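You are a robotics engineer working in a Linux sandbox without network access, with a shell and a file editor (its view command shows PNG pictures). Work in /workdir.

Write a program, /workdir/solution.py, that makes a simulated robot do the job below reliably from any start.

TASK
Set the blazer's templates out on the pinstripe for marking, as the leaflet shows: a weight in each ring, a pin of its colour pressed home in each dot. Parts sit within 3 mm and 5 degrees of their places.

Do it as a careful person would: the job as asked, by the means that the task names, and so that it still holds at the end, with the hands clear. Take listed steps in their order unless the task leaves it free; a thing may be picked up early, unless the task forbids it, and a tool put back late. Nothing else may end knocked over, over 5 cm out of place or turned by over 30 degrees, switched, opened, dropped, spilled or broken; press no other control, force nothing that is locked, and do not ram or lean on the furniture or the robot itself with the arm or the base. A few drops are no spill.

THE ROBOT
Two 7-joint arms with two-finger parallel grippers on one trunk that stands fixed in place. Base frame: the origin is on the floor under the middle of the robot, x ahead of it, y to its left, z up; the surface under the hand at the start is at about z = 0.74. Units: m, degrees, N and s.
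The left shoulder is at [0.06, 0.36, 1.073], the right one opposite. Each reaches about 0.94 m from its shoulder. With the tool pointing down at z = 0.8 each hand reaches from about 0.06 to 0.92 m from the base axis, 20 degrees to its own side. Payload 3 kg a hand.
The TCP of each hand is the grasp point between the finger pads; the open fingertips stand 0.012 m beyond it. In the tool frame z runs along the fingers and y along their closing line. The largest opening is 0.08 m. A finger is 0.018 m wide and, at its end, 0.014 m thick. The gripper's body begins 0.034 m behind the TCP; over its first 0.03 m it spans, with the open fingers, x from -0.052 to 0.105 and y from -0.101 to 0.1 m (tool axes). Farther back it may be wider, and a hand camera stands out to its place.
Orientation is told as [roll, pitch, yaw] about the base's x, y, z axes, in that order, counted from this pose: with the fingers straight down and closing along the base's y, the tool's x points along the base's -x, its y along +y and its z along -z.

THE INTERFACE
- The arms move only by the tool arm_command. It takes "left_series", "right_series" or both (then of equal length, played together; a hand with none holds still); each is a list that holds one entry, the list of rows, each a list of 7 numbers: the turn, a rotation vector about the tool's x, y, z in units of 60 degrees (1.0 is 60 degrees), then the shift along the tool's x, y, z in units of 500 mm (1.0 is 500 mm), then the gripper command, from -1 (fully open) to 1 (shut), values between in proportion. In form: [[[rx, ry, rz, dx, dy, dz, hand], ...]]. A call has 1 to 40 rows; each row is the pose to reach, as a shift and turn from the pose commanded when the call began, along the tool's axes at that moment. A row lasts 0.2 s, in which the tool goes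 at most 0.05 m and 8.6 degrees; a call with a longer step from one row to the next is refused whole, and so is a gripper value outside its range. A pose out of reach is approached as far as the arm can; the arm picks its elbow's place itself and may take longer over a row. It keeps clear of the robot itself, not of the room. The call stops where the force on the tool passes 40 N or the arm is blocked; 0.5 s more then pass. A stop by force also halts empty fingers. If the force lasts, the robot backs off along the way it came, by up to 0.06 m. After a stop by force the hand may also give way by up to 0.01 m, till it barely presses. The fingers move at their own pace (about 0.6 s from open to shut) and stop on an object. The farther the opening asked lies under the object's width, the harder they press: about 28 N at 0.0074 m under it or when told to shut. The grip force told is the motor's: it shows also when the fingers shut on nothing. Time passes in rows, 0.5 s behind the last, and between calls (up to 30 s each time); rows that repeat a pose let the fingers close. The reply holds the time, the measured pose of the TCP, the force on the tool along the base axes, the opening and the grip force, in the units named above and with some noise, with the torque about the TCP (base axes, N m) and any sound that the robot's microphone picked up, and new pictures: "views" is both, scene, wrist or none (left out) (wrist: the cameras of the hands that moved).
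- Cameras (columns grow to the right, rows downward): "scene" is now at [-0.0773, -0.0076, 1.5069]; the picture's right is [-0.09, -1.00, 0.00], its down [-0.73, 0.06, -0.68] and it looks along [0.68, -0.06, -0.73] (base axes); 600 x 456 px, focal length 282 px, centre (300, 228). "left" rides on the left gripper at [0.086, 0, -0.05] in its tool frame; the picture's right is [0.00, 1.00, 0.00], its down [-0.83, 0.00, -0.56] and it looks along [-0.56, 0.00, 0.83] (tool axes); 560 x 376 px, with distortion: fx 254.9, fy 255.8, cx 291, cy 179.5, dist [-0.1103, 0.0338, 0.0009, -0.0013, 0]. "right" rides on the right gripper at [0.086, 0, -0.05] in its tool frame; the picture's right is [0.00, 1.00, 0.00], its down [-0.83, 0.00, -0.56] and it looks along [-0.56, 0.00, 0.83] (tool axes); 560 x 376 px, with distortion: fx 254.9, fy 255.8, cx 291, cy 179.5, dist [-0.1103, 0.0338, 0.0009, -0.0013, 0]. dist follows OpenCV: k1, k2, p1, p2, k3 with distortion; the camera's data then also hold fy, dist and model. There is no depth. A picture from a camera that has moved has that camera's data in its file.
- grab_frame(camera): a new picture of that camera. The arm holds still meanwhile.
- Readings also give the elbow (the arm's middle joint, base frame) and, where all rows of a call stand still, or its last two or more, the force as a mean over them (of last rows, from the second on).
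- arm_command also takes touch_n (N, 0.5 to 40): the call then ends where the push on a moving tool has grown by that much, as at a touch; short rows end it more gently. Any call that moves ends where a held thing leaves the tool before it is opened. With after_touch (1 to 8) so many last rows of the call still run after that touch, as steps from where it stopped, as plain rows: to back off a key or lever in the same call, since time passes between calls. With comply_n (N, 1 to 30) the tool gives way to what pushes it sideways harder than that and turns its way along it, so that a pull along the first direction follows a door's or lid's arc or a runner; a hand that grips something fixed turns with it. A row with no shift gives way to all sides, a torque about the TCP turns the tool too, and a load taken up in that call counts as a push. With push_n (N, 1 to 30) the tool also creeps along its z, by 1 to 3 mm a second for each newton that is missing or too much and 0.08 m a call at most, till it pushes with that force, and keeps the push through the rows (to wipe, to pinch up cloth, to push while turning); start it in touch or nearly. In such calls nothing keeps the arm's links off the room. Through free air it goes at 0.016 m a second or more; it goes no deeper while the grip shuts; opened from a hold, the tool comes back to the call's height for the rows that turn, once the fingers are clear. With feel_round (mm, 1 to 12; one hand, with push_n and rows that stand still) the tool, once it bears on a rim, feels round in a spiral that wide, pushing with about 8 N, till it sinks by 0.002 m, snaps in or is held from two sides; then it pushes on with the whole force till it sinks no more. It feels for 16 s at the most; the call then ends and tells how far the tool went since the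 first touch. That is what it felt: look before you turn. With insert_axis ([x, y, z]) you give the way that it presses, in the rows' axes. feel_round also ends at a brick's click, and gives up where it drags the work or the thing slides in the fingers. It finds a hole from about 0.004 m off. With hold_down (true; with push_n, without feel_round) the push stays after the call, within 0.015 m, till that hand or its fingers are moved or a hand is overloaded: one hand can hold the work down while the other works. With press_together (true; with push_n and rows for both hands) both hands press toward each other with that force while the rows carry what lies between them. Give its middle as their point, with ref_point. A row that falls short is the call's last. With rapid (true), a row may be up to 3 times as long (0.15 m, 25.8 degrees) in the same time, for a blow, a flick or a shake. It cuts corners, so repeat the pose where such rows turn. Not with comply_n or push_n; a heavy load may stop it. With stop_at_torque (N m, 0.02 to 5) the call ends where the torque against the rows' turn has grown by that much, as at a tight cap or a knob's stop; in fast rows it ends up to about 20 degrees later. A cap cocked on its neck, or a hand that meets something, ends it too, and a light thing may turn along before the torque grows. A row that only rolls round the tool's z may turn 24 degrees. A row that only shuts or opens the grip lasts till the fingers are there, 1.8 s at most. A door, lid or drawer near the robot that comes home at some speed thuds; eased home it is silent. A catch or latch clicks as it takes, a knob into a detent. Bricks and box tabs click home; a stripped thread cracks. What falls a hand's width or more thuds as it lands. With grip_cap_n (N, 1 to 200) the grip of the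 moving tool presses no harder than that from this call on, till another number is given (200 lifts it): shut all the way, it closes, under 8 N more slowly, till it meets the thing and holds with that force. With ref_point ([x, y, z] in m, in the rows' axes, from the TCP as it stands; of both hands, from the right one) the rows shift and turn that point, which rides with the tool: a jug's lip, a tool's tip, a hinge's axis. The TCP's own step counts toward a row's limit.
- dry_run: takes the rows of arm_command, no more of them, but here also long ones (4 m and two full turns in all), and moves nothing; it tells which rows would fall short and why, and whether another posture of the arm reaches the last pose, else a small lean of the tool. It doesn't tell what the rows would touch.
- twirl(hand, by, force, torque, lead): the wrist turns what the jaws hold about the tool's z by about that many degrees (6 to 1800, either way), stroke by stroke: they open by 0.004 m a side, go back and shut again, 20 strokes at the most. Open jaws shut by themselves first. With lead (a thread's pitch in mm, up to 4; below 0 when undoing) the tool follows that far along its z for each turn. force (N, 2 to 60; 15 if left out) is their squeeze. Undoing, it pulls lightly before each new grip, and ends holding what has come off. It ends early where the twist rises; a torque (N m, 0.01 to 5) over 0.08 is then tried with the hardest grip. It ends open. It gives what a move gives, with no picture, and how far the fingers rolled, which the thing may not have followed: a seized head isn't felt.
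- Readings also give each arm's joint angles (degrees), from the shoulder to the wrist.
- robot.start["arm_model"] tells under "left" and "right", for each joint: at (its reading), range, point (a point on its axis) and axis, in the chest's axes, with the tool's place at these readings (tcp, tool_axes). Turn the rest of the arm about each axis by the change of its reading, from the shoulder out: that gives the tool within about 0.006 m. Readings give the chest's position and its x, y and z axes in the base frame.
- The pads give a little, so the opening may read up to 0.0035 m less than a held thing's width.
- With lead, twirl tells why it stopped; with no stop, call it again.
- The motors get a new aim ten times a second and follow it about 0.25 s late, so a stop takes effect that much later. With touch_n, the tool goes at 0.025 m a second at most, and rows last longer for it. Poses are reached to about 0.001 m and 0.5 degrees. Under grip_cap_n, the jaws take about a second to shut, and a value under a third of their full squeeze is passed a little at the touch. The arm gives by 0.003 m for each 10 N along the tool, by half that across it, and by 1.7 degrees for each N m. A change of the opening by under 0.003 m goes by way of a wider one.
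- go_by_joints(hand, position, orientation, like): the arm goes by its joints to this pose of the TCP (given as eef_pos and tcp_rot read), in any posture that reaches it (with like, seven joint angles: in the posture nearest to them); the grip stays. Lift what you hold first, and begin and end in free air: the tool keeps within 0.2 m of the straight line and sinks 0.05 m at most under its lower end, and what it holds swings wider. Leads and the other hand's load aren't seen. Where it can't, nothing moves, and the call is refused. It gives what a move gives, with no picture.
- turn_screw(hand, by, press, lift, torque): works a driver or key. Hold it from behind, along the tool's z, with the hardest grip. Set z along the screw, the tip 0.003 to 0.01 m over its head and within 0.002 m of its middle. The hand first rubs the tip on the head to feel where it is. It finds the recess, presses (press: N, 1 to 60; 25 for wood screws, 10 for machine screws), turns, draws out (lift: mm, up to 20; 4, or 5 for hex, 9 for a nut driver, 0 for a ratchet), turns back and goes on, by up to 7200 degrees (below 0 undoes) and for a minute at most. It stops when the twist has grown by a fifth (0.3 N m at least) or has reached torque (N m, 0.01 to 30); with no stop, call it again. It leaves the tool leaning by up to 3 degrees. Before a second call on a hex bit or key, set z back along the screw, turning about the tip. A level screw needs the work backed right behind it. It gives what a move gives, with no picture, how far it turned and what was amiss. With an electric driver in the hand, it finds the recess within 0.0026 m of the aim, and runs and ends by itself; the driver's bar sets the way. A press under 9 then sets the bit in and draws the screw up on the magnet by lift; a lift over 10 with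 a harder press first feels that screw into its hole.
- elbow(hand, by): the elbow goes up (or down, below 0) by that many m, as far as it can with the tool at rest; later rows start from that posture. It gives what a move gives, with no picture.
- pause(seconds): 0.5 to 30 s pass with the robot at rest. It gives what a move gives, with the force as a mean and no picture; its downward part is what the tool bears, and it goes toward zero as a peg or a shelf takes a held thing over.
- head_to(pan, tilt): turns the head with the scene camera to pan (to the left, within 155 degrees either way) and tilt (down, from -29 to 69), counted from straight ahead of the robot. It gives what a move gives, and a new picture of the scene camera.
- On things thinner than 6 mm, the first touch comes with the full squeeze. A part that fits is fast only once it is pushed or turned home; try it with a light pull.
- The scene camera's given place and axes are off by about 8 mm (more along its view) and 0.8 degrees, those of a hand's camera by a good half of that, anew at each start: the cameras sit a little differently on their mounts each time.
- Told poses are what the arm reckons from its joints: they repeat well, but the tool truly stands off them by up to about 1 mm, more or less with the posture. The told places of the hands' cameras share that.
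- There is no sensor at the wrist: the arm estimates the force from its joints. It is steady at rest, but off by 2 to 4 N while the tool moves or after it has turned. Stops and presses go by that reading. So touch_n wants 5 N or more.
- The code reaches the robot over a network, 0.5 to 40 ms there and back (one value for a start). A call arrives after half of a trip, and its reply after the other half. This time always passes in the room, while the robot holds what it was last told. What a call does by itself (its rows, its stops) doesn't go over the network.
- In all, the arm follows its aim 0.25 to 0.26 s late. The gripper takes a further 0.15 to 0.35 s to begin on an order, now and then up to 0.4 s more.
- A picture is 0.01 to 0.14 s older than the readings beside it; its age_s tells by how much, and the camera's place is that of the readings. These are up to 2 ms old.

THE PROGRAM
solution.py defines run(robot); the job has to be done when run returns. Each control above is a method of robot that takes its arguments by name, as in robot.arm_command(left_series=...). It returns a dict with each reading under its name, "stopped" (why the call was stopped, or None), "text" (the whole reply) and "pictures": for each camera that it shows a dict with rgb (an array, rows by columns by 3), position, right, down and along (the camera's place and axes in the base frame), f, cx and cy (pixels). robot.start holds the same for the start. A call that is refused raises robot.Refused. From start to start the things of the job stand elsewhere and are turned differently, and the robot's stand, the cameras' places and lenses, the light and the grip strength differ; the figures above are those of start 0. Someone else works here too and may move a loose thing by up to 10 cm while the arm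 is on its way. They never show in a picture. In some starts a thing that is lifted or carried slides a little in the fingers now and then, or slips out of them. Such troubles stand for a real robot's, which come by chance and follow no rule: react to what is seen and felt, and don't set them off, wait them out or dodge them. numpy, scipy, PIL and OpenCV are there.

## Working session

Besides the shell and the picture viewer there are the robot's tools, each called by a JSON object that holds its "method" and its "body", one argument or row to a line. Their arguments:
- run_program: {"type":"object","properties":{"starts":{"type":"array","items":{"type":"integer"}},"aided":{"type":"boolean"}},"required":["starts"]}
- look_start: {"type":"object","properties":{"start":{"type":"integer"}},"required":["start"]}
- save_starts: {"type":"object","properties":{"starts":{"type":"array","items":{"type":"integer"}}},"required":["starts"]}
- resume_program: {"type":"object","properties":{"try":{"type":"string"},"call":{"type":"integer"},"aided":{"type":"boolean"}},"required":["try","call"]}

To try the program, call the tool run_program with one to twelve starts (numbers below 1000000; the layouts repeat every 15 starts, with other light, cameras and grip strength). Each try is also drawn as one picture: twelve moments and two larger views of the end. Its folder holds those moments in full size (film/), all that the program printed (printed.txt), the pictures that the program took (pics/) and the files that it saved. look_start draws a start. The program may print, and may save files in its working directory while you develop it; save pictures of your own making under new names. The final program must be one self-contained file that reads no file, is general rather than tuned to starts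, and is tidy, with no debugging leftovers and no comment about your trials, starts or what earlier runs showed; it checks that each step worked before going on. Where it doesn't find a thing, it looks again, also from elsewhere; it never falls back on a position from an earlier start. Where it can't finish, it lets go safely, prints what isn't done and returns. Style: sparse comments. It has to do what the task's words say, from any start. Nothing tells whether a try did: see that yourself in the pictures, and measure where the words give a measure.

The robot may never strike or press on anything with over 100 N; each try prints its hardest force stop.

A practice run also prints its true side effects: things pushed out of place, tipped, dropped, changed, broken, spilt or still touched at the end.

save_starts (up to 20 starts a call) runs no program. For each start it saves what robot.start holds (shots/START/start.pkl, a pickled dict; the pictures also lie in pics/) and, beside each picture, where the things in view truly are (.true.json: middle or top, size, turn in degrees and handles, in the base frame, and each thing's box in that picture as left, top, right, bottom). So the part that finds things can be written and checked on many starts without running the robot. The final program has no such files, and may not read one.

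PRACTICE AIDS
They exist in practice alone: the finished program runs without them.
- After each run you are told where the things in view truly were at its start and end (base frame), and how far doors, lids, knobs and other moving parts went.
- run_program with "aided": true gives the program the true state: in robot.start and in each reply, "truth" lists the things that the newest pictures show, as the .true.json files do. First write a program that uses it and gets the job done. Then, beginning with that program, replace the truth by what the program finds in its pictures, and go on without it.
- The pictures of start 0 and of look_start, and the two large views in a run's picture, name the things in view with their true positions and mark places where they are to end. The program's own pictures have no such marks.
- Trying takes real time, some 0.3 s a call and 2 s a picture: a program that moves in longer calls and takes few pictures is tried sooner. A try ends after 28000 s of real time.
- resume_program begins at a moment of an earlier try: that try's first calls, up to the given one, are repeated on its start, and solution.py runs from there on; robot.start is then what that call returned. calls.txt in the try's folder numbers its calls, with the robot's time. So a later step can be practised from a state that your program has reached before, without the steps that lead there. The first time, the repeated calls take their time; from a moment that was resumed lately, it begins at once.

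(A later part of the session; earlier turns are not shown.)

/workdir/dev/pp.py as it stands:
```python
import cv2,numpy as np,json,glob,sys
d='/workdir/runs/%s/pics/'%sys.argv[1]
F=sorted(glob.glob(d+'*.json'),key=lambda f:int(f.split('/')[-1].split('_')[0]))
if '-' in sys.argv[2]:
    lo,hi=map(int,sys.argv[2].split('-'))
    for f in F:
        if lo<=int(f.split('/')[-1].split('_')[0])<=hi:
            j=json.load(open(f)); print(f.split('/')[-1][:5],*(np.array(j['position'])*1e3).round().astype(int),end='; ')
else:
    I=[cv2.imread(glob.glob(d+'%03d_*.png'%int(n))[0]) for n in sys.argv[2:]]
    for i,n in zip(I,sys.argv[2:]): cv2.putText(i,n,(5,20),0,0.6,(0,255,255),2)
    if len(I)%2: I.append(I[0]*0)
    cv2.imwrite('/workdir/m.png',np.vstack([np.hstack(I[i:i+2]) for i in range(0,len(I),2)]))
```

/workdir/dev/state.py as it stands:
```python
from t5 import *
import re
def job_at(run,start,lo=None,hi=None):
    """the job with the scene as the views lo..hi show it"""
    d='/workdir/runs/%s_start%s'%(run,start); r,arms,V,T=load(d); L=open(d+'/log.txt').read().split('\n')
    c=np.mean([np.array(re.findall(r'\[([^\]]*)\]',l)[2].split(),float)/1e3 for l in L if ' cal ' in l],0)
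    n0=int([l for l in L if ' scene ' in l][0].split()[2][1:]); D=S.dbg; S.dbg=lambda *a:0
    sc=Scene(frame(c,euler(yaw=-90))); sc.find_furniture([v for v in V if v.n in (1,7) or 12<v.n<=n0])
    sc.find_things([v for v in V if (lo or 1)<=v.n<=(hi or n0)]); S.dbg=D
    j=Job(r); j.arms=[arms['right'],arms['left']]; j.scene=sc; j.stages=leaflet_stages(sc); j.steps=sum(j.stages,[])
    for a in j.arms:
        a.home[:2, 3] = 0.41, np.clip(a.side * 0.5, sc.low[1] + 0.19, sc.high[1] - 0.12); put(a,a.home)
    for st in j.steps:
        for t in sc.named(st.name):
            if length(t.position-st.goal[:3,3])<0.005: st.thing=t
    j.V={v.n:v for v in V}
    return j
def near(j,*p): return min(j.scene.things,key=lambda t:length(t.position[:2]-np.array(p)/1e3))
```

```bash
cd /workdir; cat src/p6.py | grep -v '#DBG' | head -330
```

```text
# ---------------------------------------------------------------- getting to know the table

def camera_pose(arm, position, yaw, pitch):
    axes = tool_axes(yaw, pitch)
    return frame(position - axes @ arm.mount[:3, 3], axes)


def balance(arm, colours):
    grey = np.median(colours, 0) + 1.0
    arm.gain = (grey.mean() / grey).astype(np.float32)


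def study_board(arm):
    """Finds the board and calibrates the arm's camera on it; gives the board's pose and the pictures."""
    told_mount = arm.mount
    for x, y in ((0.5, 0.05), (0.45, 0.25), (0.4, -0.05), (0.6, 0.15)):
        arm.mount = told_mount
        arm.swing_to(camera_pose(arm, np.array([x, arm.side * y, 1.04]), 0, 18))
        views = [arm.look()]
        colours = views[0].raw[:240].reshape(-1, 3)
        balance(arm, colours[colours.min(1) >= np.percentile(colours.min(1), 88)])
        board = find_board(views[0])
        if board is None:
            continue
        for dx, dy, dz, yaw, pitch in ((0, 0.08, 0.085, -45, 0), (-0.05, -0.05, 0.09, 10, -15), (0, 0.04, 0.11, 90, 0),
                                       (-0.02, 0.02, 0.11, 170, 0), (-0.02, 0, 0.12, 170, 30)):
            arm.swing_to(frame(board[:3, 3] + [dx, arm.side * dy, dz], tool_axes(-arm.side * yaw, pitch)))
            views.append(arm.look())
        board, share = calibrate(arm, views, board)
        if share > 0.75:
            cloth = apply(board, plan_of(0, BOARD_HALF - 0.02, 0.01).reshape(-1, 3))
            spots = [(view, view.project(cloth)) for view in views]
            balance(arm, np.vstack([np.transpose([sample(plane, pixels[sample(view.open, pixels) > 0.99])
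                                                  for plane in view.smooth]) for view, pixels in spots]))
            arm.swing_to(arm.home)
            return board, views
    raise Setback('the pinstripe was not found')


# ---------------------------------------------------------------- the job

PATIENCE = 7


@dataclass(eq=False)
class Step:
    label: str
    name: str
    goal: np.ndarray
    thing: Thing = None  # what has been seen to sit there
    failures: int = 0


def leaflet_stages(scene):
    """The leaflet's order: the back templates, the front ones, the pins, the weights."""
    def on(name, point):
        return scene.place_of(name) @ frame([*point, SHEET])

    sheets = [Step(f'{name} template', name, scene.place_of(name)) for name in PATTERNS]
    pins = [Step(f'{pattern.colour} pin in the {name}', pattern.colour, on(name, dot))
            for name, pattern in sorted(PATTERNS.items(), key=lambda item: item[1].colour) for dot in pattern.dots]
    weights = [Step(f'weight on the {name}', 'weight', on(name, pattern.ring)) for name, pattern in PATTERNS.items()]
    return [sheets[:2], sheets[2:], pins, weights]


def squared(hold):
    """Closing fingers centre a round part and turn its axis into their plane."""
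    axis = hold[:3, 2]
    if abs(axis[1]) < 0.8:
        hold = frame(axes=turn(swing(axis, unit(axis * [1, 0, 1])))) @ hold
        hold[1, 3] = 0
    return hold


class Job(Mover):
    def __init__(self, robot):
        super().__init__([Arm(robot, 'right'), Arm(robot, 'left')], None)
        self.stages, self.steps, self.doubt = [], [], 0
        self.chance = np.random.default_rng(0)

    def whim(self):
        """A random cost that grows with a step's failures, so that a retry takes another way."""
        return self.doubt * self.chance.random()

    # -------- looking

    def get_ready(self):
        for arm in self.arms:
            arm.swing_to(arm.home)
        boards, views = zip(*(study_board(arm) for arm in self.arms))
        mean = np.mean(boards, 0)
        for arm, board in zip(self.arms, boards):
            arm.offset = mean[:3, 3] - board[:3, 3]
            arm.aim = shifted(arm.aim, arm.offset)
        self.scene = Scene(frame(mean[:3, 3], euler(yaw=heading(mean[:3, 0]))))
        self.stages = leaflet_stages(self.scene)
        self.steps = [step for stage in self.stages for step in stage]
        overview = self.survey()
        self.scene.find_furniture(overview + [views[0][0], views[1][0]])
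        self.scene.find_things(overview + views[0] + views[1])
        for arm in self.arms:
            arm.home[:2, 3] = 0.41, np.clip(arm.side * 0.5, self.scene.low[1] + 0.19, self.scene.high[1] - 0.12)

    def survey(self, scatter=0.0):
        views = []
        places = [(0.17, 0.11, 170, 34), (0.04, 0.33, 0, 10), (-0.13, 0.35, 0, 20), (-0.28, 0.15, 0, 20)]
        for arm in self.arms:
            self.take_turn(arm)
            for dx, dy, yaw, pitch in [(-0.1, 0.05, 0, 18)] * (scatter > 0) + places:
                eye = self.scene.board.position + [dx, arm.side * dy, 0.28]
                stray = at_height(scatter * self.chance.uniform(-1, 1, 2), 0)
                pose = camera_pose(arm, eye + stray, -arm.side * yaw, pitch)
                for inward in (0, 0.04, 0.08):
                    nearer = shifted(pose, inward * unit(at_height(arm.home[:3, 3] * [1, 0.5, 1] - eye, 0)))
                    if self.room([nearer], OPEN)[0] > 0.02 and self.way_to(arm, nearer, OPEN):
                        self.go(arm, nearer, OPEN)
                        views.append(arm.look())
                        break
        return views

    def look_round(self):
        """Forgets the loose things and finds them anew."""
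        views = self.survey(0.035 + 0.015 * self.doubt)
        self.scene.things = [step.thing for step in self.steps if step.thing]
        self.scene.find_things(views)

    def loose(self):
        return [thing for thing in self.scene.things if all(step.thing is not thing for step in self.steps)]

    def nearer_arm(self, thing):
        return min(self.arms, key=lambda arm: length(arm.chain.points[0] - thing.position) + 0.08 * arm.at_home)

    def find_again(self, arm, thing):
        """Finds a thing that may have rolled a little."""
        views = self.look_at(arm, thing, 1 if isinstance(thing, Pin) else 2)
        count = len(self.scene.named(thing.name))
        self.scene.things.remove(thing)
        self.scene.find_things(views)
        if len(self.scene.named(thing.name)) < count:
            raise Setback(f'the {thing.label} is not where it was left')

    def study(self, thing):
        """Takes a close look, and finds the thing anew if it does not lie as it seemed to."""
        views = self.look_at(self.nearer_arm(thing), thing, 2 + (self.doubt > 0 or isinstance(thing, Weight)))
        share = self.scene.refit(thing, views)
        if share < 0.7 or isinstance(thing, Weight):
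            self.scene.things.remove(thing)
            known = list(self.scene.things)
            self.scene.find_things(views)
            found = [other for other in self.scene.named(thing.name)
                     if other not in known and length(other.middle - thing.middle) < 0.05]
            if found:
                thing.pose = found[0].pose
                self.scene.things.remove(found[0])
            elif share < 0.55:
                raise Setback(f'the {thing.label} is no longer where it was')
            self.scene.things.append(thing)
        if isinstance(thing, Pin):
            thing.sure = self.scene.find_needle(thing, views) > 0.3

    def sits(self, step, thing, views):
        """Whether the pictures show the thing in the step's place."""
        sheet, pin, seen = isinstance(thing, Template), isinstance(thing, Pin), copy(thing)
        spread = [0.01, 0.01, 0.003, 0.05, 0.05, 0.1] if sheet else [0.003, 0.003, 0.004, 0, 0, 0] if pin else None
        share = fit(seen, views, self.scene.obstacles(thing), spread, (5 if pin else 7, 4, 2, 2))
        miss = inverse(step.goal) @ seen.pose
        if share < 0.55:
            return False
        thing.pose = seen.pose
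        return (length(miss[:2, 3]) < thing.leeway and -0.004 < miss[2, 3] < 0.0025
                and not (sheet and max(tilt(miss), abs(heading(miss[:3, 0]))) > 2))

    def review(self):
        """Looks over what has been done, and reopens the steps whose part is not in its place."""
        pinned = any(isinstance(step.thing, Pin) for step in self.steps)
        views = []
        for step in self.steps:
            thing = step.thing
            if thing and not (pinned and isinstance(thing, Template)):
                near = self.scene.best_views(views, thing.position, 3)
                if len(near) < 2 or not self.sits(step, copy(thing), near):
                    fresh = self.look_at(self.nearer_arm(thing), thing, 3)
                    views += fresh
                    if not self.sits(step, thing, fresh):
                        step.thing = None
                        step.failures += 1

    # -------- taking and putting down

    def goals_at(self, step):
        yaws = [0] if step.name in PATTERNS else range(0, 360, 15)
        return [(0, step.goal @ frame(axes=euler(yaw=yaw))) for yaw in yaws]

    def goals_aside(self, thing, hold):
        """Free places in front of the board that both hands reach. A pin is laid down there, a weight righted."""
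        attitudes, wanted = [(0, np.eye(3))], 90 * isinstance(thing, Pin)
        if wanted or not thing.standing:
            leans = {pitch: tool_axes(0, pitch) @ hold[:3, :3] for pitch in (0, *PITCHES)}
            attitudes = [(abs(tilt(axes) - wanted) / 6 + abs(pitch) / 30, axes) for pitch, axes in leans.items()]
        goals = []
        for cost, axes in sorted(attitudes, key=lambda attitude: attitude[0])[:3]:
            hand = frame(axes=axes) @ inverse(hold)
            depth = min((thing.body @ axes[2]).min(), apply(hand, finger_points(0.04))[:, 2].min() - 0.001)
            lengthwise = heading(axes[:, 1 if isinstance(thing, Template) else 2])
            for ahead, y, yaw in product((0.18, 0.22, 0.26), np.linspace(-0.18, 0.18, 7), range(0, 360, 30)):
                spot = np.array([self.scene.board.position[0] - ahead, y, self.scene.table - depth])
                goal = frame(spot, euler(yaw=yaw - lengthwise) @ axes)
                room = self.scene.room(apply(goal, thing.body), [thing], 0.07).min()
                if room > 0.015 and spot[0] > self.scene.low[0] + thing.size:
                    goals.append((cost + 10 * ahead + 8 * abs(y) + abs(wrap(2 * yaw)) / 90 - 60 * room, goal))
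        return goals

    def choose_goal(self, arm, thing, hold, goals, start, joints):
        """The best of the poses to which the arm can bring the thing, or None."""
        options = [Grasp(arm, goal @ inverse(hold), 0.03, cost) for cost, goal in goals]
        for option in options:
            option.cost += 0.4 * length(turn_of(start[:3, :3].T @ option.pose[:3, :3])) + self.whim()
        options = [option for option in options if arm.chain.may_reach(option.pose)]
        for option in islice(self.best_first(options, thing), 24):
            above = shifted(option.pose, HOVER * UP)
            way = self.route(arm, start, joints, above, 0.015, apply(hold, thing.body), [thing])
            posture = way and self.follow(arm, way[2], above, option.pose)
            if posture is not None and arm.chain.slack(posture) > 8:
                return option.pose @ hold
        return None

    def can_pin(self, arm, pin, step):
        hold = frame(0.026 * UP, DOWNWARD)
        return self.choose_goal(arm, pin, hold, self.goals_at(step), arm.aim, arm.joints) is not None

    def approach(self, grasp, thing):
        """The arm's posture above the grasp, or None if it can't get there and down."""
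        above = shifted(grasp.pose, APPROACH * thing.way_out)
        if self.room(segment(above, grasp.pose, 0.008), grasp.width, but=[thing]).min() < 0:
            return None
        way = self.way_to(grasp.arm, above, grasp.width)
        return way[2] if way and self.follow(grasp.arm, way[2], above, grasp.pose) is not None else None

    def choose_grasp(self, thing, step):
        """The best grasp that leads on to the step's place or, failing that, to a place aside; or None."""
        flat_pin = isinstance(thing, Pin) and not thing.standing
        grasps = [Grasp(arm, *found) for found in grasps_for(thing)
                  for arm in self.arms if arm.chain.may_reach(found[0])]
        givers = [arm for arm in self.arms
                  if step and (not flat_pin or thing.sure and self.can_pin(self.other(arm), thing, step))]
        grasps = ([grasp for grasp in grasps if grasp.ready and grasp.arm in givers]
                  + [replace(grasp, ready=False, cost=grasp.cost + 3) for grasp in grasps])
        for grasp in grasps:
            turning = length(turn_of(grasp.arm.aim[:3, :3].T @ grasp.pose[:3, :3]))
            stretch = length(grasp.arm.chain.points[0] - thing.position)
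            grasp.cost += 0.15 * turning + 2 * stretch + self.whim()
        for grasp in islice(self.best_first(grasps, thing), 500):
            posture = self.approach(grasp, thing)
            if posture is None:
                continue
            above, hold = shifted(grasp.pose, APPROACH * thing.way_out), inverse(grasp.pose) @ thing.pose
            if not grasp.ready or flat_pin or self.choose_goal(
                    grasp.arm, thing, hold, self.goals_at(step), above, posture) is not None:
                return grasp
        return None

    def choose_rake(self, pin):
        """The best stroke that pushes a pin toward a place where a hand can take it."""
        def awkwardness(spot):
            around = spot + np.vstack([rim(radius, radius / 2 - 0.012, 36)[0] for radius in (0.025, 0.045, 0.1)])
            stretch = min(length(arm.chain.points[0] - spot) for arm in self.arms)
            return 60 * max(stretch, 0.8) - 500 * self.scene.room(around, [pin]).clip(0).mean()

        options = []
        for yaw in range(0, 360, 30):
            direction = euler(yaw=heading(pin.pose[:3, 2]) + yaw)[:, 0]
            swept = apply(pin.pose, pin.body) + np.linspace(0.01, 0.04, 4)[:, None, None] * direction
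            gain = awkwardness(pin.middle) - awkwardness(pin.middle + 0.04 * direction)
            if gain > -0.2 and self.scene.room(swept, [pin]).min() > -0.005:
                options += [Grasp(arm, pose, 0.001, cost - gain + self.whim(), stroke=0.043 * direction)
                            for pose, cost in strokes(pin, direction) for arm in self.arms if arm.chain.may_reach(pose)]
        for option in islice(self.best_first(options, pin), 500):
            arm, end = option.arm, shifted(option.pose, option.stroke)
            path = segment(option.pose, end, 0.008) + segment(end, shifted(end, 0.03 * UP), 0.01)
            posture = self.approach(option, pin) if self.room(path, option.width, but=[pin]).min() > 0 else None
            if posture is not None and arm.chain.follow(posture, [option.pose] + path):
                return option
        raise Setback(f'no hand can get at the {pin.label}')

    def rake(self, pin):
        option = self.choose_rake(pin)
        arm = option.arm
        self.take_turn(arm)
        self.go(arm, shifted(option.pose, APPROACH * UP), option.width)
        arm.grip(option.width)
        if self.lower(arm, option.pose) < 0.004:
            arm.nudge(option.stroke, 0.003, touch_n=9)
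            pin.pose = shifted(pin.pose, at_height((arm.pose - option.pose)[:3, 3], 0))
        arm.nudge(0.03 * UP)
        self.find_again(arm, pin)

    def lower(self, arm, pose):
        """Goes gently to the pose till it touches something, making up for the arm's lag; gives the way left."""
        near = shifted(pose, 0.014 * unit(arm.aim[:3, 3] - pose[:3, 3]))
        stopped = arm.line(near, 0.005, touch_n=9)
        if not stopped:
            lag = 0.7 * (near - arm.pose)[:3, 3]
            stopped = arm.play(segment(shifted(near, lag), shifted(pose, lag), 0.002), touch_n=9)
        return length(arm.pose[:3, 3] - pose[:3, 3]) if stopped else 0.0

    def pick(self, thing, step=None):
        """Takes the thing up and gives the grasp, or None if there is no room for one."""
        if isinstance(thing, Pin) or thing.tilted or thing.position[2] > self.scene.table + 0.004 or self.doubt:
            self.study(thing)
            self.park(*self.arms)
        for _ in range(3):
            grasp = self.choose_grasp(thing, step)
            if grasp is None:
                return None
            arm, seen = grasp.arm, copy(thing)
            self.take_turn(arm)
            self.go(arm, shifted(grasp.pose, APPROACH * thing.way_out), max(grasp.width, 0.045))
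            view = arm.look()
            share = fit(seen, [view], self.scene.obstacles(thing), thing.sliding, (7, 4, 2))
            moved = at_height(seen.position - thing.position, 0)
            if share < 0.55:
                if not thing.shows_in(view, self.scene.obstacles(thing)):
                    raise Setback(f'the {thing.label} is no longer where it was')
                break
            thing.pose = seen.pose
            if length(moved) < 0.0025:
                grasp.pose = shifted(grasp.pose, moved)
                break
        else:
            raise Setback(f'the {thing.label} keeps moving')
```

```bash
cd /workdir; cat src/p6.py | grep -v '#DBG' | tail -n +331
```

```text
        arm.grip(grasp.width)
        left = self.lower(arm, grasp.pose)
        if left > 0.0025:
            raise Setback(f'the fingers met something beside the {thing.label}')
        if left:
            arm.nudge(0.001 * UP)
        if arm.grip(0, grasp.force):
            arm.nudge(0.001 * UP)
            arm.grip(0, grasp.force)
        arm.feels_hold = grasp.felt
        if arm.shut_on_nothing:
            raise Setback(f'the fingers missed the {thing.label}')
        arm.held, arm.hold = thing, squared(inverse(arm.pose) @ thing.pose)
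        self.scene.things.remove(thing)
        free = shifted(arm.aim, 0.016 * thing.way_out)
        if arm.play(segment(arm.aim, free, 0.003) + segment(free, shifted(free, 0.02 * UP), 0.01)):
            raise Setback(f'the {thing.label} did not come up')
        if grasp.ready:
            arm.grip(0)
        self.check_hold(arm)
        return grasp

    def check_hold(self, arm):
        if arm.shut_on_nothing:
            raise Setback(f'the {arm.held.label} slipped out')

    def measure_hold(self, arm):
        """Looks how the thing sits in the fingers."""
        view, thing = arm.look(), arm.held
        self.check_hold(arm)
        share, hold = 0, arm.hold
        for sag in (0,) if isinstance(thing, Pin) else (0, 0.005, 0.01, 0.015):
            thing.pose = shifted(view.tool @ arm.hold, -sag * UP)
            fitting = fit(thing, [view], self.scene.named(*PATTERNS), thing.in_hand, (12, 6, 3, 2))
            if fitting > share + 0.03:
                share, hold = fitting, inverse(view.tool) @ thing.pose
        if isinstance(thing, Pin):  # one picture tells little of so small a thing's distance
            ray = unit(hold[:3, 3] - arm.mount[:3, 3])
            hold = shifted(hold, -ray * (ray @ (hold - arm.hold)[:3, 3]))
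        if share > 0.45:
            arm.hold = hold
        return share > 0.45

    def bring(self, arm, goals):
        """Carries the thing to just above the best of the goals, and gives that goal."""
        self.take_turn(arm)
        goal = self.back_out(arm, lambda: self.choose_goal(arm, arm.held, arm.hold, goals, arm.aim, arm.joints))
        if goal is None:
            raise Setback(f'the {arm.held.label} cannot be brought there')
        self.go(arm, shifted(goal @ inverse(arm.hold), HOVER * UP))
        return goal

    def release(self, arm, place):
        thing, arm.held = arm.held, None
        thing.pose = place
        arm.grip(min(arm.opening + 0.014, OPEN))
        arm.nudge(0.04 * UP, 0.008)
        self.scene.things.append(thing)

    def put_aside(self, arm):
        thing = arm.held
        goal = self.bring(arm, self.goals_aside(thing, arm.hold))
        self.lower(arm, goal @ inverse(arm.hold))
        self.release(arm, goal)
        if isinstance(thing, Pin):
            thing.pose = lying(at_height(thing.middle, self.scene.table + PIN_RADIUS), heading(-thing.pose[:3, 2]))
        if tilt(thing.pose) > 2:
            self.find_again(arm, thing)

    def lay(self, arm, step):
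        """Sets a template on its pegs or a weight in its ring."""
        goal = self.bring(arm, self.goals_at(step))
        sheet = isinstance(arm.held, Template)
        for _ in range(6):
            if not self.measure_hold(arm) and sheet:
                break
            above = shifted(goal @ inverse(arm.hold), HOVER * UP)
            change = length(apply(above, arm.load) - apply(arm.aim, arm.load)).max()
            arm.line(above, 0.005)
            if change < 0.005:
                left = self.lower(arm, goal @ inverse(arm.hold))
                if left < 0.003:
                    self.release(arm, goal)
                    return
                arm.line(above, 0.005)
        raise Setback(f'the {step.label} would not go down')

    # -------- pins

    def hand_over(self, giver):
        """The other hand takes the pin by the top of its head."""
        taker, pin = self.other(giver), giver.held
        giver.hold = frame(giver.hold[:3, 3], euler(pitch=-90))
        hold = frame((HEAD + FINGERTIP - 0.011) * UP, euler(roll=180))
        self.park(taker)
        for height, y in product((0.074, 0.09, 0.11, 0.15), (0, 0.06, -0.06)):
            offer = frame([self.scene.board.position[0] - 0.165, y, self.scene.table + height],
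                          euler(pitch=20) @ tool_axes(-giver.side * 90, -45))
            meeting = offer @ giver.hold @ inverse(hold)
            if self.room([offer, meeting], 0.03).min() > 0.012 and self.way_to(giver, offer):
                break
        self.go(giver, offer)
        self.go(taker, meeting @ frame(-0.13 * UP), 0.034)
        taker.line(meeting @ frame(-0.025 * UP), 0.025)
        views = [giver.look(), taker.look()]
        self.check_hold(giver)
        pin.pose = views[0].tool @ giver.hold
        share = fit(pin, views, spread=[0.002, 0.001, 0.002, 0.03, 0.03, 0], reaches=(7, 4, 2))
        if share > 0.5:
            giver.hold = squared(inverse(views[0].tool) @ pin.pose)
        elif self.doubt < 2:
            raise Setback('the pin has slid in the fingers')
        if self.lower(taker, giver.pose @ giver.hold @ inverse(hold)) > 0.003:
            raise Setback('the hands met')
        taker.grip(0)
        taker.feels_hold = True
        if taker.shut_on_nothing:
            raise Setback('the second hand missed the pin')
        giver.held, taker.held, taker.hold = None, pin, squared(inverse(taker.pose) @ giver.pose @ giver.hold)
        giver.grip(0.034)
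        giver.line(giver.aim @ frame(-0.12 * UP), 0.02)
        self.check_hold(taker)
        return taker

    def push(self, arm, home):
        """Pushes the pin down by small steps till it bears hard; tells whether it snapped home."""
        arm.line(shifted(home, (NEEDLE + 0.005) * UP), 0.004)
        unloaded, snapped = arm.force[2], False
        for height in np.arange(NEEDLE - 0.003, -0.016, -0.0025):
            stopped = arm.line(shifted(home, height * UP), 0.002)
            left = arm.pose[2, 3] - home[2, 3]
            snapped |= 'snap' in arm.reading['text']
            if stopped or arm.force[2] - unloaded > (7 if left > 0.0085 else 16):
                break
        return snapped

    def press_in(self, arm, step):
        goal = self.bring(arm, self.goals_at(step))
        for dx, dy in ((0, 0), (0.003, 0), (-0.003, 0), (0, 0.003), (0, -0.003)):
            self.measure_hold(arm)
            home = goal @ inverse(arm.hold) @ frame([dx, dy, 0])
            if self.push(arm, home):
                arm.line(shifted(arm.pose, -0.002 * UP), 0.004)
                self.release(arm, goal)
                return
            arm.line(shifted(home, HOVER * UP), 0.004)
        raise Setback(f'the {step.label} would not snap home')

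    # -------- the steps

    def first_to_move(self, step, thing):
        """The thing itself, unless a loose thing lies in the step's place or on top of it."""
        there = copy(thing)
        there.pose = step.goal
        for other in self.loose():
            footprint = at_height(apply(other.pose, other.body), there.position[2] + 0.001)
            if other is not thing and there.distance(footprint).min() < 0.004:
                return self.uppermost(other)
        return self.uppermost(thing)

    def uppermost(self, thing, below=()):
        for other in self.loose() if isinstance(thing, Template) else ():
            if other is not thing and other not in below and thing.lies_under(other):
                return self.uppermost(other, [*below, thing])
        return thing

    def make_room(self, thing):
        """Takes a close neighbour away from a thing that is hemmed in, or pushes a pin out of its corner."""
        for fixture in self.scene.fixtures:
            if isinstance(fixture, Leaflet) and fixture.distance(thing.middle) < 0.05:
                fixture.margin = max(fixture.margin - 0.0015, -0.001)  # the next try may pass closer
        gaps = {other: other.distance(thing.position + 0.006 * UP) for other in self.loose() if other is not thing}
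        for other in sorted(gaps, key=gaps.get):
            grasp = self.pick(other) if gaps[other] < 0.04 * (1 + min(self.doubt, 2)) else None
            if grasp:
                self.put_aside(grasp.arm)
                return
        if not isinstance(thing, Pin) or thing.standing:
            raise Setback(f'no hand can get at the {thing.label}')
        self.rake(thing)

    def attempt(self, step):
        """Takes one thing a stage nearer to finishing the step."""
        things = [thing for thing in self.loose() if thing.name == step.name]
        if not things:
            raise Setback(f'nothing was found for the {step.label}')
        handy = np.array([step.goal[:3, 3], self.scene.board.position - [0.18, 0, 0]])
        thing = min(things, key=lambda each: length(handy - each.position).min() + 0.05 * self.whim())
        there = not isinstance(thing, Pin) and length(thing.position - step.goal[:3, 3]) < 0.002
        if there and self.sits(step, thing, self.look_at(self.nearer_arm(thing), thing, 3)):
            step.thing = thing
            return
        self.park(*self.arms)
        first = self.first_to_move(step, thing)
        grasp = self.pick(first, step if first is thing else None)
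        if grasp is None:
            self.make_room(first)
            return
        arm = grasp.arm
        if not grasp.ready:
            self.put_aside(arm)
            return
        if isinstance(thing, Pin):
            arm = arm if thing.standing else self.hand_over(arm)
            self.press_in(arm, step)
        else:
            self.lay(arm, step)
        if not any(self.sits(step, thing, self.look_at(arm, thing, count)) for count in (2, 4)):
            raise Setback(f'the {step.label} does not sit right')
        step.thing = thing

    def recover(self):
        """Brings both hands clear and empty."""
        for arm in sorted(self.arms, key=lambda each: each.held is not None):
            if arm.held:
                arm.play([arm.aim], rest=10)  # emptied fingers need time to shut
            if arm.shut_on_nothing:
                arm.held = None
            if not arm.held:
                arm.grip(min(max(arm.width, arm.opening + 0.01 * (arm.width == 0)), OPEN))
            if length(arm.aim[:3, 3] - self.other(arm).aim[:3, 3]) < 0.12:
                arm.line(arm.aim @ frame(-0.11 * UP), 0.02)
            arm.nudge(max(self.scene.table + 0.08 - arm.aim[2, 3], 0) * UP)
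        for arm in self.arms:
            if arm.held:
                self.put_aside(arm)

    def let_go(self):
        """The last resort: sets down what is held right where it is."""
        for arm in self.arms:
            if arm.held and not arm.shut_on_nothing:
                self.lower(arm, frame(at_height(arm.aim[:3, 3], self.scene.table), arm.aim[:3, :3]))
                self.release(arm, arm.pose @ arm.hold)
            arm.held = None

    def start_afresh(self):
        for clear_up in (self.recover, self.recover, self.let_go):
            try:
                clear_up()
                self.look_round()
                return
            except Setback as setback:
                say(f'While clearing up: {setback}.')

    def finish(self, stage):
        """Works till the stage, and all before it, is seen to be done; tells whether it is."""
        due = self.steps[:self.steps.index(stage[-1]) + 1]
        for _ in range(12 * len(stage) + 12):
            step = min((step for step in due if not step.thing), key=lambda step: step.failures, default=None)
            if step and step.failures >= PATIENCE:
                return False
            self.doubt = step.failures if step else 0
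            try:
                if step:
                    self.attempt(step)
                else:
                    self.review()
                    if all(step.thing for step in due):
                        return True
                    self.look_round()
            except Setback as setback:
                say(f'Setback: {setback}.')
                if step:
                    step.failures += 1
                self.start_afresh()
        return False

    def work(self):
        try:
            self.get_ready()
            for stage in self.stages:
                if not self.finish(stage):
                    break
            self.let_go()
            self.park(*self.arms)
        except Setback as setback:
            print(f'Stopped: {setback}.')
        missing = [step.label for step in self.steps if not step.thing] if self.steps else ['the whole job']
        print('Not done: ' + ', '.join(missing) + '.' if missing else 'All templates, pins and weights are in place.')


def run(robot):
    Job(robot).work()
```

```bash
cd /workdir; python dev/pp.py 028_start156 0-24; echo; python dev/pp.py 028_start156 128-202; echo; cat src/p3.py | grep -v '#DBG' | sed -n '/^class Leaflet/,/^class /p'; ls dev; cat dev/sb.py
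```

```text
000_l 576 198 1117; 000_s -79 -2 1503; 000_r 423 -326 1050; 005_r 499 -50 1040; 007_r 552 -58 894; 010_r 468 -5 875; 013_r 613 -165 919; 015_r 678 -73 919; 018_r 642 -47 965; 022_l 499 50 1040; 
131_l 441 445 937; 133_l 344 445 906; 135_l 396 352 906; 140_l 418 372 854; 159_l 742 -178 846; 168_l 675 -160 954; 171_l 612 -243 923; 175_r 658 -156 952; 177_r 563 -157 921; 180_r 619 -244 922; 184_r 519 -304 854; 196_r 545 -221 847; 
class Leaflet(Thing):
    """A card that stands like a tent; its origin is the middle of its front foot."""
    size, half_width, depth, margin = 0.36, 0.21, 0.193, 0.004

    def local_distance(self, points):
        x, y, z = np.moveaxis(points, -1, 0)
        roof = (abs(y - self.depth / 2) - self.depth / 2) * 0.942 + z * 0.335
        return slab(np.maximum(roof, z - 0.267), x, -self.half_width, self.half_width) - self.margin


class Template(Thing):
V.pkl
W.pkl
a.txt
b.txt
ba.py
ba2.py
base0.py
cal.pkl
crop.py
fitik.py
geo.py
gr.py
kin.py
lg.py
load.py
mc.py
mkscenes.py
odd.sh
pp.py
rolls.py
sb.py
sc1.pkl
sc10.pkl
sc11.pkl
sc12.pkl
sc13.pkl
sc14.pkl
sc2.pkl
sc3.pkl
sc4.pkl
sc5.pkl
sc6.pkl
sc7.pkl
sc8.pkl
sc9.pkl
scenes.pkl
sd.py
snap.py
state.py
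stuck.pkl
t1.py
t10.py
t11.py
t12.py
t13.py
t14.py
t15.py
t16.py
t17.py
t18.py
t19.py
t2.py
t20.out
t20.py
t21.py
t22.out
t22.py
t23.py
t24.py
t25.py
t26.py
t27.py
t28.py
t29.py
t3.py
t30.py
t4.py
t5.py
t6.py
t7.py
t8.py
t9.py
tj.py
tr.py
tr2.py
tr3.py
tw.py
tw2.py
vs.py
import sys,glob,re
for d in sorted(glob.glob('/workdir/runs/%s_start*'%sys.argv[1]),key=lambda d:int(d.split('start')[1])):
    L=open(d+'/log.txt').read().split('\n'); n=int(d.split('start')[1])
    print('##',n,'L%d'%(n%15),' '.join(L[-2].split()))
    for i,l in enumerate(L):
        if 'SETBACK' in l or 'CRASH' in l: print('  ',i+1,l.split()[2],l.split('SETBACK')[-1].replace('Setback: ','')[:110])
```

```bash
cd /workdir; python dev/pp.py 028_start156 22-75; echo; python dev/pp.py 028_start156 620-830; echo; cat src/p2.py | grep -v '#DBG' | sed -n '/^class Arm/,$p'
```

```text
022_l 499 50 1040; 025_l 552 -15 893; 027_l 468 -67 874; 030_l 612 92 918; 032_l 677 1 918; 035_l 642 -26 964; 039_r 778 -137 1040; 041_r 652 -372 1041; 044_r 482 -392 1040; 046_r 333 -192 1040; 050_l 779 72 1042; 052_l 650 296 1043; 055_l 481 317 1042; 057_l 331 117 1043; 064_l 397 397 854; 072_r 494 -78 1040; 075_r 776 -113 1040; 
622_r 651 -183 932; 624_r 615 -118 908; 628_l 683 203 861; 640_l 600 63 858; 647_l 664 10 934; 649_l 621 76 909; 655_l 927 277 901; 671_r 492 -98 1040; 673_r 766 -135 1040; 675_r 656 -362 1040; 677_r 455 -414 1040; 679_r 349 -212 1040; 682_l 476 -5 1043; 684_l 744 56 1042; 687_l 629 321 1043; 689_l 487 346 1042; 691_l 328 87 1042; 697_l 927 279 901; 707_l 589 153 897; 712_l 590 153 897; 717_l 590 152 898; 724_l 568 121 934; 726_l 607 186 909; 734_r 517 -110 1040; 736_r 774 -106 1040; 738_r 638 -347 1041; 740_r 472 -414 1040; 742_r 363 -200 1040; 745_l 508 23 1042; 747_l 812 98 1042; 750_l 609 341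 1042; 752_l 435 295 1042; 754_l 285 132 1042; 761_r 556 -86 1040; 763_r 750 -115 1039; 765_r 699 -414 1041; 767_r 543 -387 1040; 769_r 292 -185 1040; 773_l 471 10 1042; 775_l 746 37 1042; 777_l 597 240 1042; 779_l 536 364 1043; 781_l 315 75 1042; 788_r 462 -130 1040; 790_r 753 -139 1040; 792_r 624 -387 1040; 794_r 504 -364 1040; 796_r 382 -226 1040; 799_l 558 42 1042; 801_l 715 50 1042; 804_l 656 321 1042; 806_l 466 362 1042; 808_l 263 110 1042; 816_r 430 -12 1040; 818_r 692 -222 1040; 820_r 587 -345 1041; 822_r 392 -451 1041; 824_r 356 -115 1040; 827_l 534 38 1042; 829_l 806 52 1042; 
class Arm:
    """One arm with its camera. Poses are the told ones plus an offset that makes both arms agree."""

    def __init__(self, robot, name):
        self.robot, self.name, self.reading = robot, name, robot.start
        self.side = 1 if name == 'left' else -1
        self.chain = Chain(robot.start['arm_model'][name], frame(robot.start['chest position']), self.side)
        self.offset = np.zeros(3)
        self.aim = self.pose
        self.width = self.opening
        picture = robot.start['pictures'][name]
        axes = Rotation.from_matrix(np.c_[picture['right'], picture['down'], picture['along']]).as_matrix()
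        self.mount = inverse(self.pose) @ frame(picture['position'], axes)
        self.gain = np.ones(3, np.float32)
        self.home = frame([0.43, self.side * 0.36, 1.0], tool_axes())
        self.held, self.hold, self.feels_hold = None, None, True

    @property
    def pose(self):
        roll, pitch, yaw = self.reading[self.name + '_tcp_rot']
        return frame(self.reading[self.name + '_eef_pos'] + self.offset, tool_axes(yaw, pitch, roll))

    @property
    def joints(self):
        return np.radians(self.reading[self.name + '_joint angles'])

    @property
    def opening(self):
        return self.reading[self.name + '_opening']

    @property
    def shut_on_nothing(self):
        return self.feels_hold and self.opening < 0.007

    @property
    def at_home(self):
        return np.allclose(self.aim, self.home, atol=0.015)

    @property
    def load(self):
        return apply(self.hold, self.held.body) if self.held else None

    @property
    def force(self):
        return np.array(self.reading[self.name + '_contact_force'])

    def play(self, poses, rest=0, **options):
        """Runs through the poses; returns why the arm stopped early, or None."""
        poses = list(poses) + [poses[-1]] * rest
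        grip = float(np.clip(1 - self.width / 0.04, -1, 1))
        for first in range(0, len(poses), 40):
            part = poses[first:first + 40]
            steps = [inverse(self.aim) @ pose for pose in part]
            rows = [np.r_[np.degrees(turn_of(s[:3, :3])) / 60, s[:3, 3] / 0.5, grip].tolist() for s in steps]
            try:
                self.reading = self.robot.arm_command(**{self.name + '_series': [rows]}, **options)
            except self.robot.Refused as refusal:
                raise Setback(f'a move was refused: {refusal}') from refusal
            trouble = self.reading['stopped']
            if not trouble and 'out of reach' in self.reading['text']:
                miss = inverse(part[-1]) @ self.pose
                if length(miss[:3, 3]) > 0.003 or length(turn_of(miss[:3, :3])) > 0.02:
                    trouble = 'out of reach'
            if trouble:
                self.aim = self.pose
                return trouble
            self.aim = part[-1]
        return None

    def line(self, pose, step=0.04, rest=0, **options):
        return self.play(segment(self.aim, pose, step), rest, **options)

    def nudge(self, by, step=0.01, rest=0, **options):
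        return self.line(shifted(self.aim, by), step, rest, **options)

    def grip(self, width, force=200):
        self.width = width
        return self.play([self.aim], grip_cap_n=force)

    def insist(self, trouble):
        if trouble:
            raise Setback(f'the {self.name} arm was stopped: {trouble}')

    def by_joints(self, posture):
        """Tells whether the robot took the move."""
        pose = self.chain.forward(posture)[0]
        try:
            self.reading = self.robot.go_by_joints(
                hand=self.name, position=(pose[:3, 3] - self.offset).tolist(), like=np.degrees(posture).tolist(),
                orientation=Rotation.from_matrix(pose[:3, :3] @ DOWNWARD).as_euler('xyz', degrees=True).tolist())
        except self.robot.Refused:
            return False
        self.aim = self.pose if self.reading['stopped'] else pose
        self.insist(self.reading['stopped'])
        return True

    def travel(self, postures):
        """Goes through free air by way of the postures. A load is carried slowly, by rows."""
        while postures and not self.held and self.by_joints(postures[0]):
            postures = postures[1:]
        if postures:
            step = 0.018 if isinstance(self.held, Pin) else 0.028
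            for stretch in self.chain.stretches([self.joints, *postures], step):
                self.insist(self.play([self.chain.forward(joints)[0] for joints in stretch]))
                if abs(self.joints - stretch[-1]).max() > 0.12:
                    self.by_joints(stretch[-1])

    def swing_to(self, pose):
        posture = self.chain.posture(pose)
        if posture is None:
            raise Setback(f'a pose is beyond the {self.name} arm')
        self.travel([posture])

    def look(self):
        self.play([self.aim], views='wrist')
        pictures = self.reading['pictures']
        if self.name not in pictures:
            pictures = self.robot.grab_frame(camera=self.name)['pictures']
        return View(self, pictures[self.name])


# ---------------------------------------------------------------- pictures

def finger_sections(width):
    """Corners of each finger's cross sections, from the tip to the root, in the tool frame."""
    levels = [(FINGERTIP, 0.009, 0.0, 0.014), (-0.008, 0.009, 0.0, 0.016),
              (-0.024, 0.0105, 0.012, 0.030), (-0.036, 0.0105, 0.012, 0.031)]
    return np.array([[[(sx * half, side * (width / 2 + y), z) for sx, y in ((-1, a), (1, a), (1, b), (-1, b))]
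                      for z, half, a, b in levels] for side in (-1, 1)])


def ramp(values, low, high):
    return np.clip((values - low) / (high - low), 0, 1)


def blur(image, sigma):
    return cv2.GaussianBlur(image, (0, 0), sigma)


def sample(image, pixels):
    flat = np.moveaxis(pixels[..., ::-1], -1, 0).reshape(2, -1)
    return ndimage.map_coordinates(image, flat, order=1).reshape(pixels.shape[:-1])


def layer(method):
    """An image that is worked out from a view and kept for the last few views."""
    return property(lru_cache(maxsize=5)(method))


class View:
    """A picture from a hand's camera. Its colours are scaled so that the cloth is grey."""

    def __init__(self, arm, picture):
        self.arm, self.opening = arm, arm.opening
        self.told = shifted(arm.pose, -arm.offset)
        self.raw = picture['rgb']
        self.focal = np.array([picture['f'], picture.get('fy', picture['f'])])
        self.centre = np.array([picture['cx'], picture['cy']]) - 0.5
        self.distortion = np.array(picture.get('dist', np.zeros(5)), float)

    @property
    def tool(self):
        return shifted(self.told, self.arm.offset)

    @property
    def camera(self):
        return self.tool @ self.arm.mount

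    def project(self, points, camera=None):
        local = apply(inverse(self.camera if camera is None else camera), points)
        depth = np.maximum(local[..., 2], 1e-3)
        x, y = np.clip(local[..., 0] / depth, -3, 3), np.clip(local[..., 1] / depth, -3, 3)
        k1, k2, p1, p2, k3 = self.distortion
        r = x * x + y * y
        radial = 1 + r * (k1 + r * (k2 + r * k3))
        return np.stack([x * radial + 2 * p1 * x * y + p2 * (r + 2 * x * x),
                         y * radial + 2 * p2 * x * y + p1 * (r + 2 * y * y)], -1) * self.focal + self.centre

    def on_level(self, pixel, z):
        """Where the ray through a pixel meets the height z."""
        seen = ((np.asarray(pixel, float) - self.centre) / self.focal).reshape(1, 1, 2)
        camera = self.camera
        ray = camera[:3, :3] @ np.r_[cv2.undistortPoints(seen, np.eye(3), self.distortion).ravel(), 1]
        return camera[:3, 3] + ray * (z - camera[2, 3]) / min(ray[2], -1e-3)

    def paint(self, image, points, value, margin=0):
        hull = cv2.convexHull(np.round(self.project(points.reshape(-1, 3))).astype(np.int32))
        cv2.fillConvexPoly(image, hull, value)
        if margin:
            cv2.polylines(image, [hull], True, value, 2 * margin)

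    def signed(self, mask):
        """Positive inside the mask, negative outside it and zero where the hand hides the scene."""
        return (mask.astype(np.float32) - 0.5) * self.open

    @cached_property
    def open(self):
        """1 where the hand is not in the way."""
        mask = np.zeros(self.raw.shape[:2], np.float32)
        mask[3:-22, 3:-3] = 1
        for finger, level in product(finger_sections(self.opening), range(3)):
            self.paint(mask, apply(self.tool, finger[level:level + 2]), 0, 4)
        return mask

    @property
    def smooth(self):
        return np.array([blur(plane.astype(np.float32), 0.7) for plane in cv2.split(self.raw)])

    @property
    def rgb(self):
        return self.smooth * self.arm.gain[:, None, None] + 4

    @layer
    def ink(self):
        red, _, blue = self.rgb
        return (blue - red) / blur(blue, 3)

    @layer
    def lines(self):
        """Thin blue lines on a pale ground."""
        red, green, _ = self.rgb
        pale = (blur(red, 2) > 0.93 * blur(green, 2)) & (red < 1.35 * green)
        return np.clip(self.ink - blur(self.ink, 2), 0, 0.03) * cv2.erode(pale * self.open, np.ones((5, 5)))

    @layer
    def red(self):
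        red, green, blue = self.rgb
        return np.maximum(np.minimum(red - green, red - 2 * green + blue), 0) / blur(red, 2.5)

    @layer
    def blue(self):
        red, green, blue = self.rgb
        return np.maximum(np.minimum(blue - green, 2 * (blue - green) - (green - red)), 0) / blur(blue, 2.5)

    @layer
    def card(self):
        red, green, blue = self.rgb
        return np.maximum(np.minimum(red, green) - blue, 0) / blur(green, 2.5)

    @layer
    def yellow(self):
        _, green, blue = self.rgb
        return (green - blue) / blur(green, 10)

    @layer
    def dark(self):
        red, green, _ = self.rgb
        light = green + 2 * np.maximum(green - red, 0)
        return -light / blur(light, 10)

    @layer
    def dark_bulk(self):
        """Darkness without the thin printed lines."""
        return cv2.morphologyEx(self.dark, cv2.MORPH_OPEN, cv2.getStructuringElement(cv2.MORPH_ELLIPSE, (7, 7)))

    @layer
    def printed(self):
        """The thin printed lines alone."""
        return blur(ramp(self.dark - self.dark_bulk, 0.03, 0.2), 1.8) * self.open

    @layer
    def table(self):
        red, green, blue = (blur(plane, 0.8) for plane in self.rgb)
        return (red < 0.915 * green) * (abs(blue / green - 1) < 0.12) * self.open

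    @layer
    def black(self):
        red, green, blue = (blur(plane, 1.2) for plane in self.rgb)
        neutral = (abs(red / green - 1.04) < 0.115) & (abs(blue / green - 1.08) < 0.2)
        return neutral * (green < 0.55 * np.percentile(green, 97)) * self.open
```

```bash
cd /workdir; python dev/pp.py 028_start156 50 52 55 687 750 804; cat dev/t30.py; cat dev/t29.py | head -50; cat dev/load.py; cat dev/tw2.py
```

```text
from state import *
import glob
np.set_printoptions(precision=1)
S.dbg=lambda *a:0; bad=n=0; E={}
for d in sorted(glob.glob('/workdir/runs/021_start*')):
    r,arms,V,T=load(d); V={v.n:v for v in V}; sc=[s for s in pickle.load(open('scenes.pkl','rb')) if s[0]==int(d[-3:])][0][2]
    j=Job(r); j.scene=sc
    for l in open(d+'/log.txt'):
        w=l.split()
        if ' in hand ' not in l or w[5] in ('red','blue'): continue
        v=V[int(w[2][1:])]; a=v.arm; A=re.findall(r'\[([^\]]*)\]',l); h=np.array(A[1].split(),float)/1e3
        sc.things=[Template(k,sc.place_of(k)) for k in PATTERNS if w[5]=='weight']
        t=Weight(None) if w[5]=='weight' else Template(w[5],None); a.held=t; a.look=lambda:v
        P=frame(apply(v.tool,h),euler(yaw=-90))
        for up in (0,4,8,12,15):
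            a.hold=inverse(v.tool)@shifted(P,up/1e3*UP); ok=j.measure_hold(a); e=(a.hold[:3,3]-h)*1e3
            E.setdefault((w[5]=='weight',up),[]).append(length(e))
            if length(e)>1.2 or not ok: print(d[-3:],w[2],w[5],up,ok,e)
for k,v in E.items(): print(k,len(v),np.percentile(v,[50,90,100]))
from t27 import *
for st,start,sc in sorted(SC,key=lambda s:s[0]%15)[int(sys.argv[1])::2]:
    r=Fake(start); j=r.job=Job(r); j.scene=sc; j.stages=leaflet_stages(sc); j.steps=sum(j.stages,[])
    for a in j.arms: a.home[:2,3]=0.41,np.clip(a.side*0.5,sc.low[1]+0.19,sc.high[1]-0.12); put(a,a.home)
    for s_ in j.steps[:4]: t=sc.named(s_.name)[0]; t.pose=s_.goal; s_.thing=t
    L=min((f for f in sc.fixtures if isinstance(f,Leaflet)),key=lambda f:f.position[1]); P=L.pose; o=''
    for t in j.loose():
        L.pose=P
        if L.distance(t.middle)<0.035 and isinstance(t,Pin):
            o+=' | %s%s'%(t.name,(t.middle[:2]*1e3).round().astype(int))
            for d in (0,3,6,9):
                L.pose=shifted(P,[-d/1e3,0,0]); g=j.choose_grasp(t,None); o+=' %s'%('%.0f/w%.0f%s'%(g.cost,g.width*1e3,'' if g.felt else 'N') if g else '--')
    print('L%d'%(st%15),st,((P[:2,3]-sc.board.position[:2])*1e3).round(),'%.0f'%heading(P[:3,0]),o,flush=True)
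import sys,pickle,glob,os; sys.path.insert(0,'/workdir')
import solution as S
from solution import *
class Rb: pass
def load(folder, final=True, only=None):
    r=Rb(); r.start=pickle.load(open(folder+'/start.pkl','rb')); r.Refused=KeyError
    arms={n:Arm(r,n) for n in ('left','right')}; views=[]; things={}
    for f in sorted(glob.glob(folder+'/v*.pkl')):
        d=pickle.load(open(f,'rb')); a=arms[d['name']]; p=dict(d['pic']); p['rgb']=cv2.imdecode(p['rgb'],1)
        v=View(a,p); v.told=d['told']; v.opening=d['opening']; v.n=int(f[-7:-4]); v.truth=d['truth']; v.q=d['q']; views.append(v)
        a.mount,a.offset,a.gain=d['mount'],d['offset'],d['gain']
        for t in d['truth'] or []:
            if not any(u['name']==t['name'] and length(np.subtract(u['centre'],t['centre']))<0.005 for u in things.values()): things[len(things)]=t
    return r,arms,views,list(things.values())
FOLD={int(f.split('start')[1])%15:f for f in sorted(glob.glob('/workdir/runs/00[78]_start*'))}
def montage(ims,c,out='/workdir/m.png'):
    ims=list(ims)
    while len(ims)%c: ims.append(ims[0]*0)
    cv2.imwrite(out,np.vstack([np.hstack(ims[i:i+c]) for i in range(0,len(ims),c)])[...,::-1])
def prep(k):
    import re
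    r,arms,V,T=load(FOLD[k]); B={}
    for l in open(FOLD[k]+'/log.txt'):
        if ' cal ' in l: B[l.split()[4]]=np.array(re.findall(r'\[([^\]]*)\]',l)[2].split(),float)/1e3
    c=(B['left']+B['right'])/2; board=frame(c,euler(yaw=-90))
    for n,a in arms.items():
        a.offset=c-B[n]; v=[v for v in V if v.arm is a][1]
        P=v.project(apply(board,at_height(grid(np.linspace(-.18,.18,30),np.linspace(-.09,.04,12)),0))).reshape(-1,2).astype(int)
        m=np.median(v.raw[P[:,1],P[:,0]],0); a.gain=(m.mean()/m).astype(np.float32)
    return r,arms,V,T,board
from load import *
import re
C=[]
for d in ('012_start21','012_start24','012_start25','012_start26','013_start17'):
    ls=[l for l in open('/workdir/runs/%s/log.txt'%d) if 'sits weight' in l and ' 2 share' in l][:4]
    r,arms,V,T=load('/workdir/runs/'+d); V={v.n:v for v in V}
    for l in ls:
        n=int(l.split()[2][1:]); c=np.array(re.findall(r'@\[([^\]]*)\]',l)[0].split(),float)/1e3
        t=min((t for t in V[n].truth if 'weight' in t['name']),key=lambda t:length(t['centre']-c))
        C.append(([V[n-1],V[n]],np.array(t['centre'])-.0153*UP))
    del V
for wr in ((21,21),(21,20.3),(20.7,20),(20.5,19.7),(20.7,19.4),(20.3,19.4)):
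    S.WR[:]=np.array(wr)/1e3; o=[]
    for vs,c in C:
        w=Weight(frame(c+[.001,-.001,0])); s=fit(w,vs,reaches=(7,4,2,2)); o.append([s,np.median(abs(w.res)),w.res.mean(),length((w.position-c)[:2])*1e3])
    o=np.array(o); print(wr,o.mean(0),o.min(0),o.max(0))
```

View /workdir/m.png

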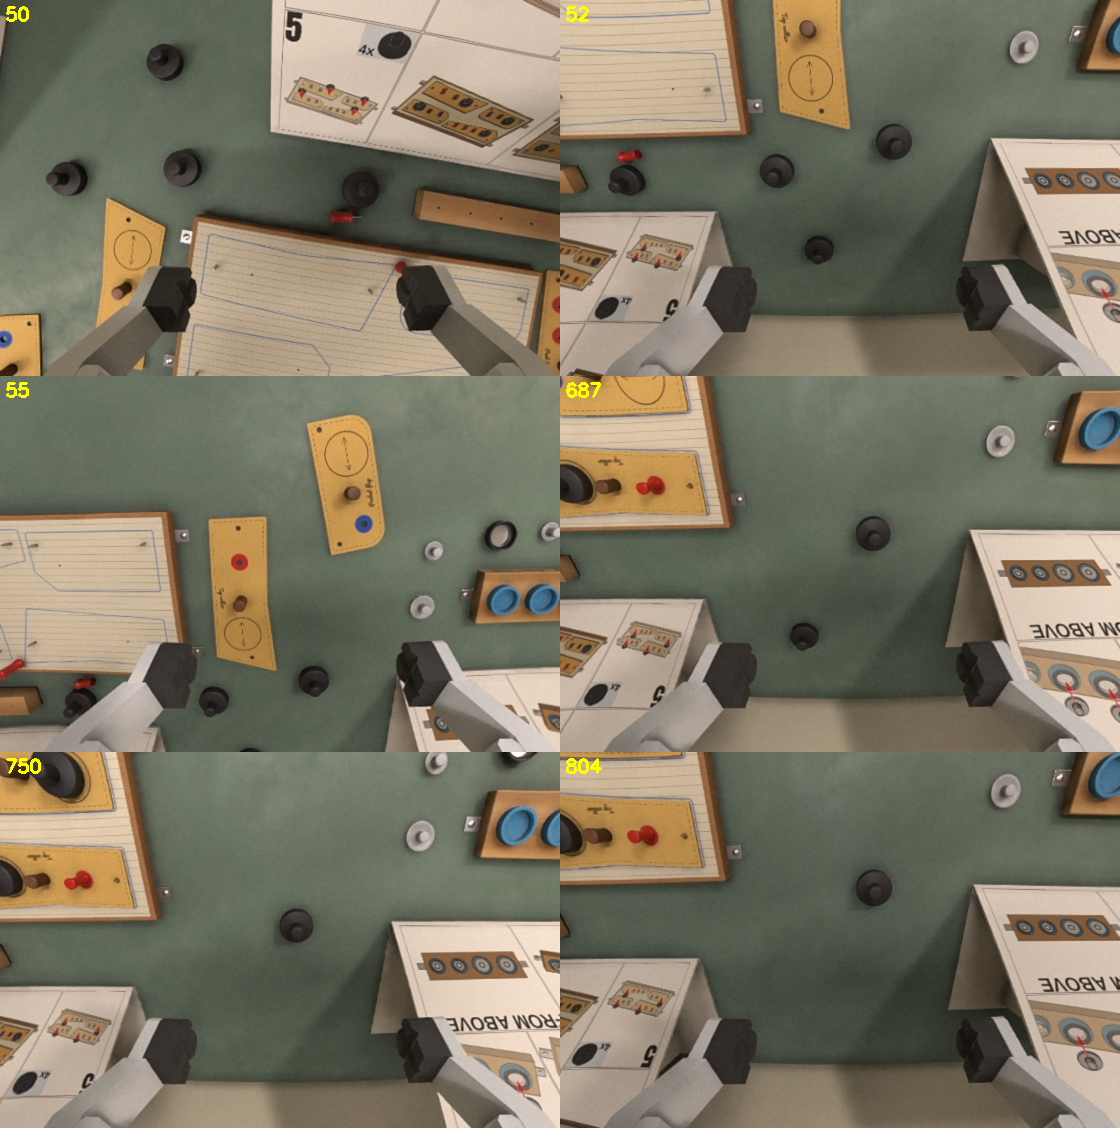

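{"method": "save_starts", "body": {
  "starts": [156]
}}

```text
shots/156: start.pkl, pics/000_scene.true.json, pics/000_right.true.json, pics/000_left.true.json
```

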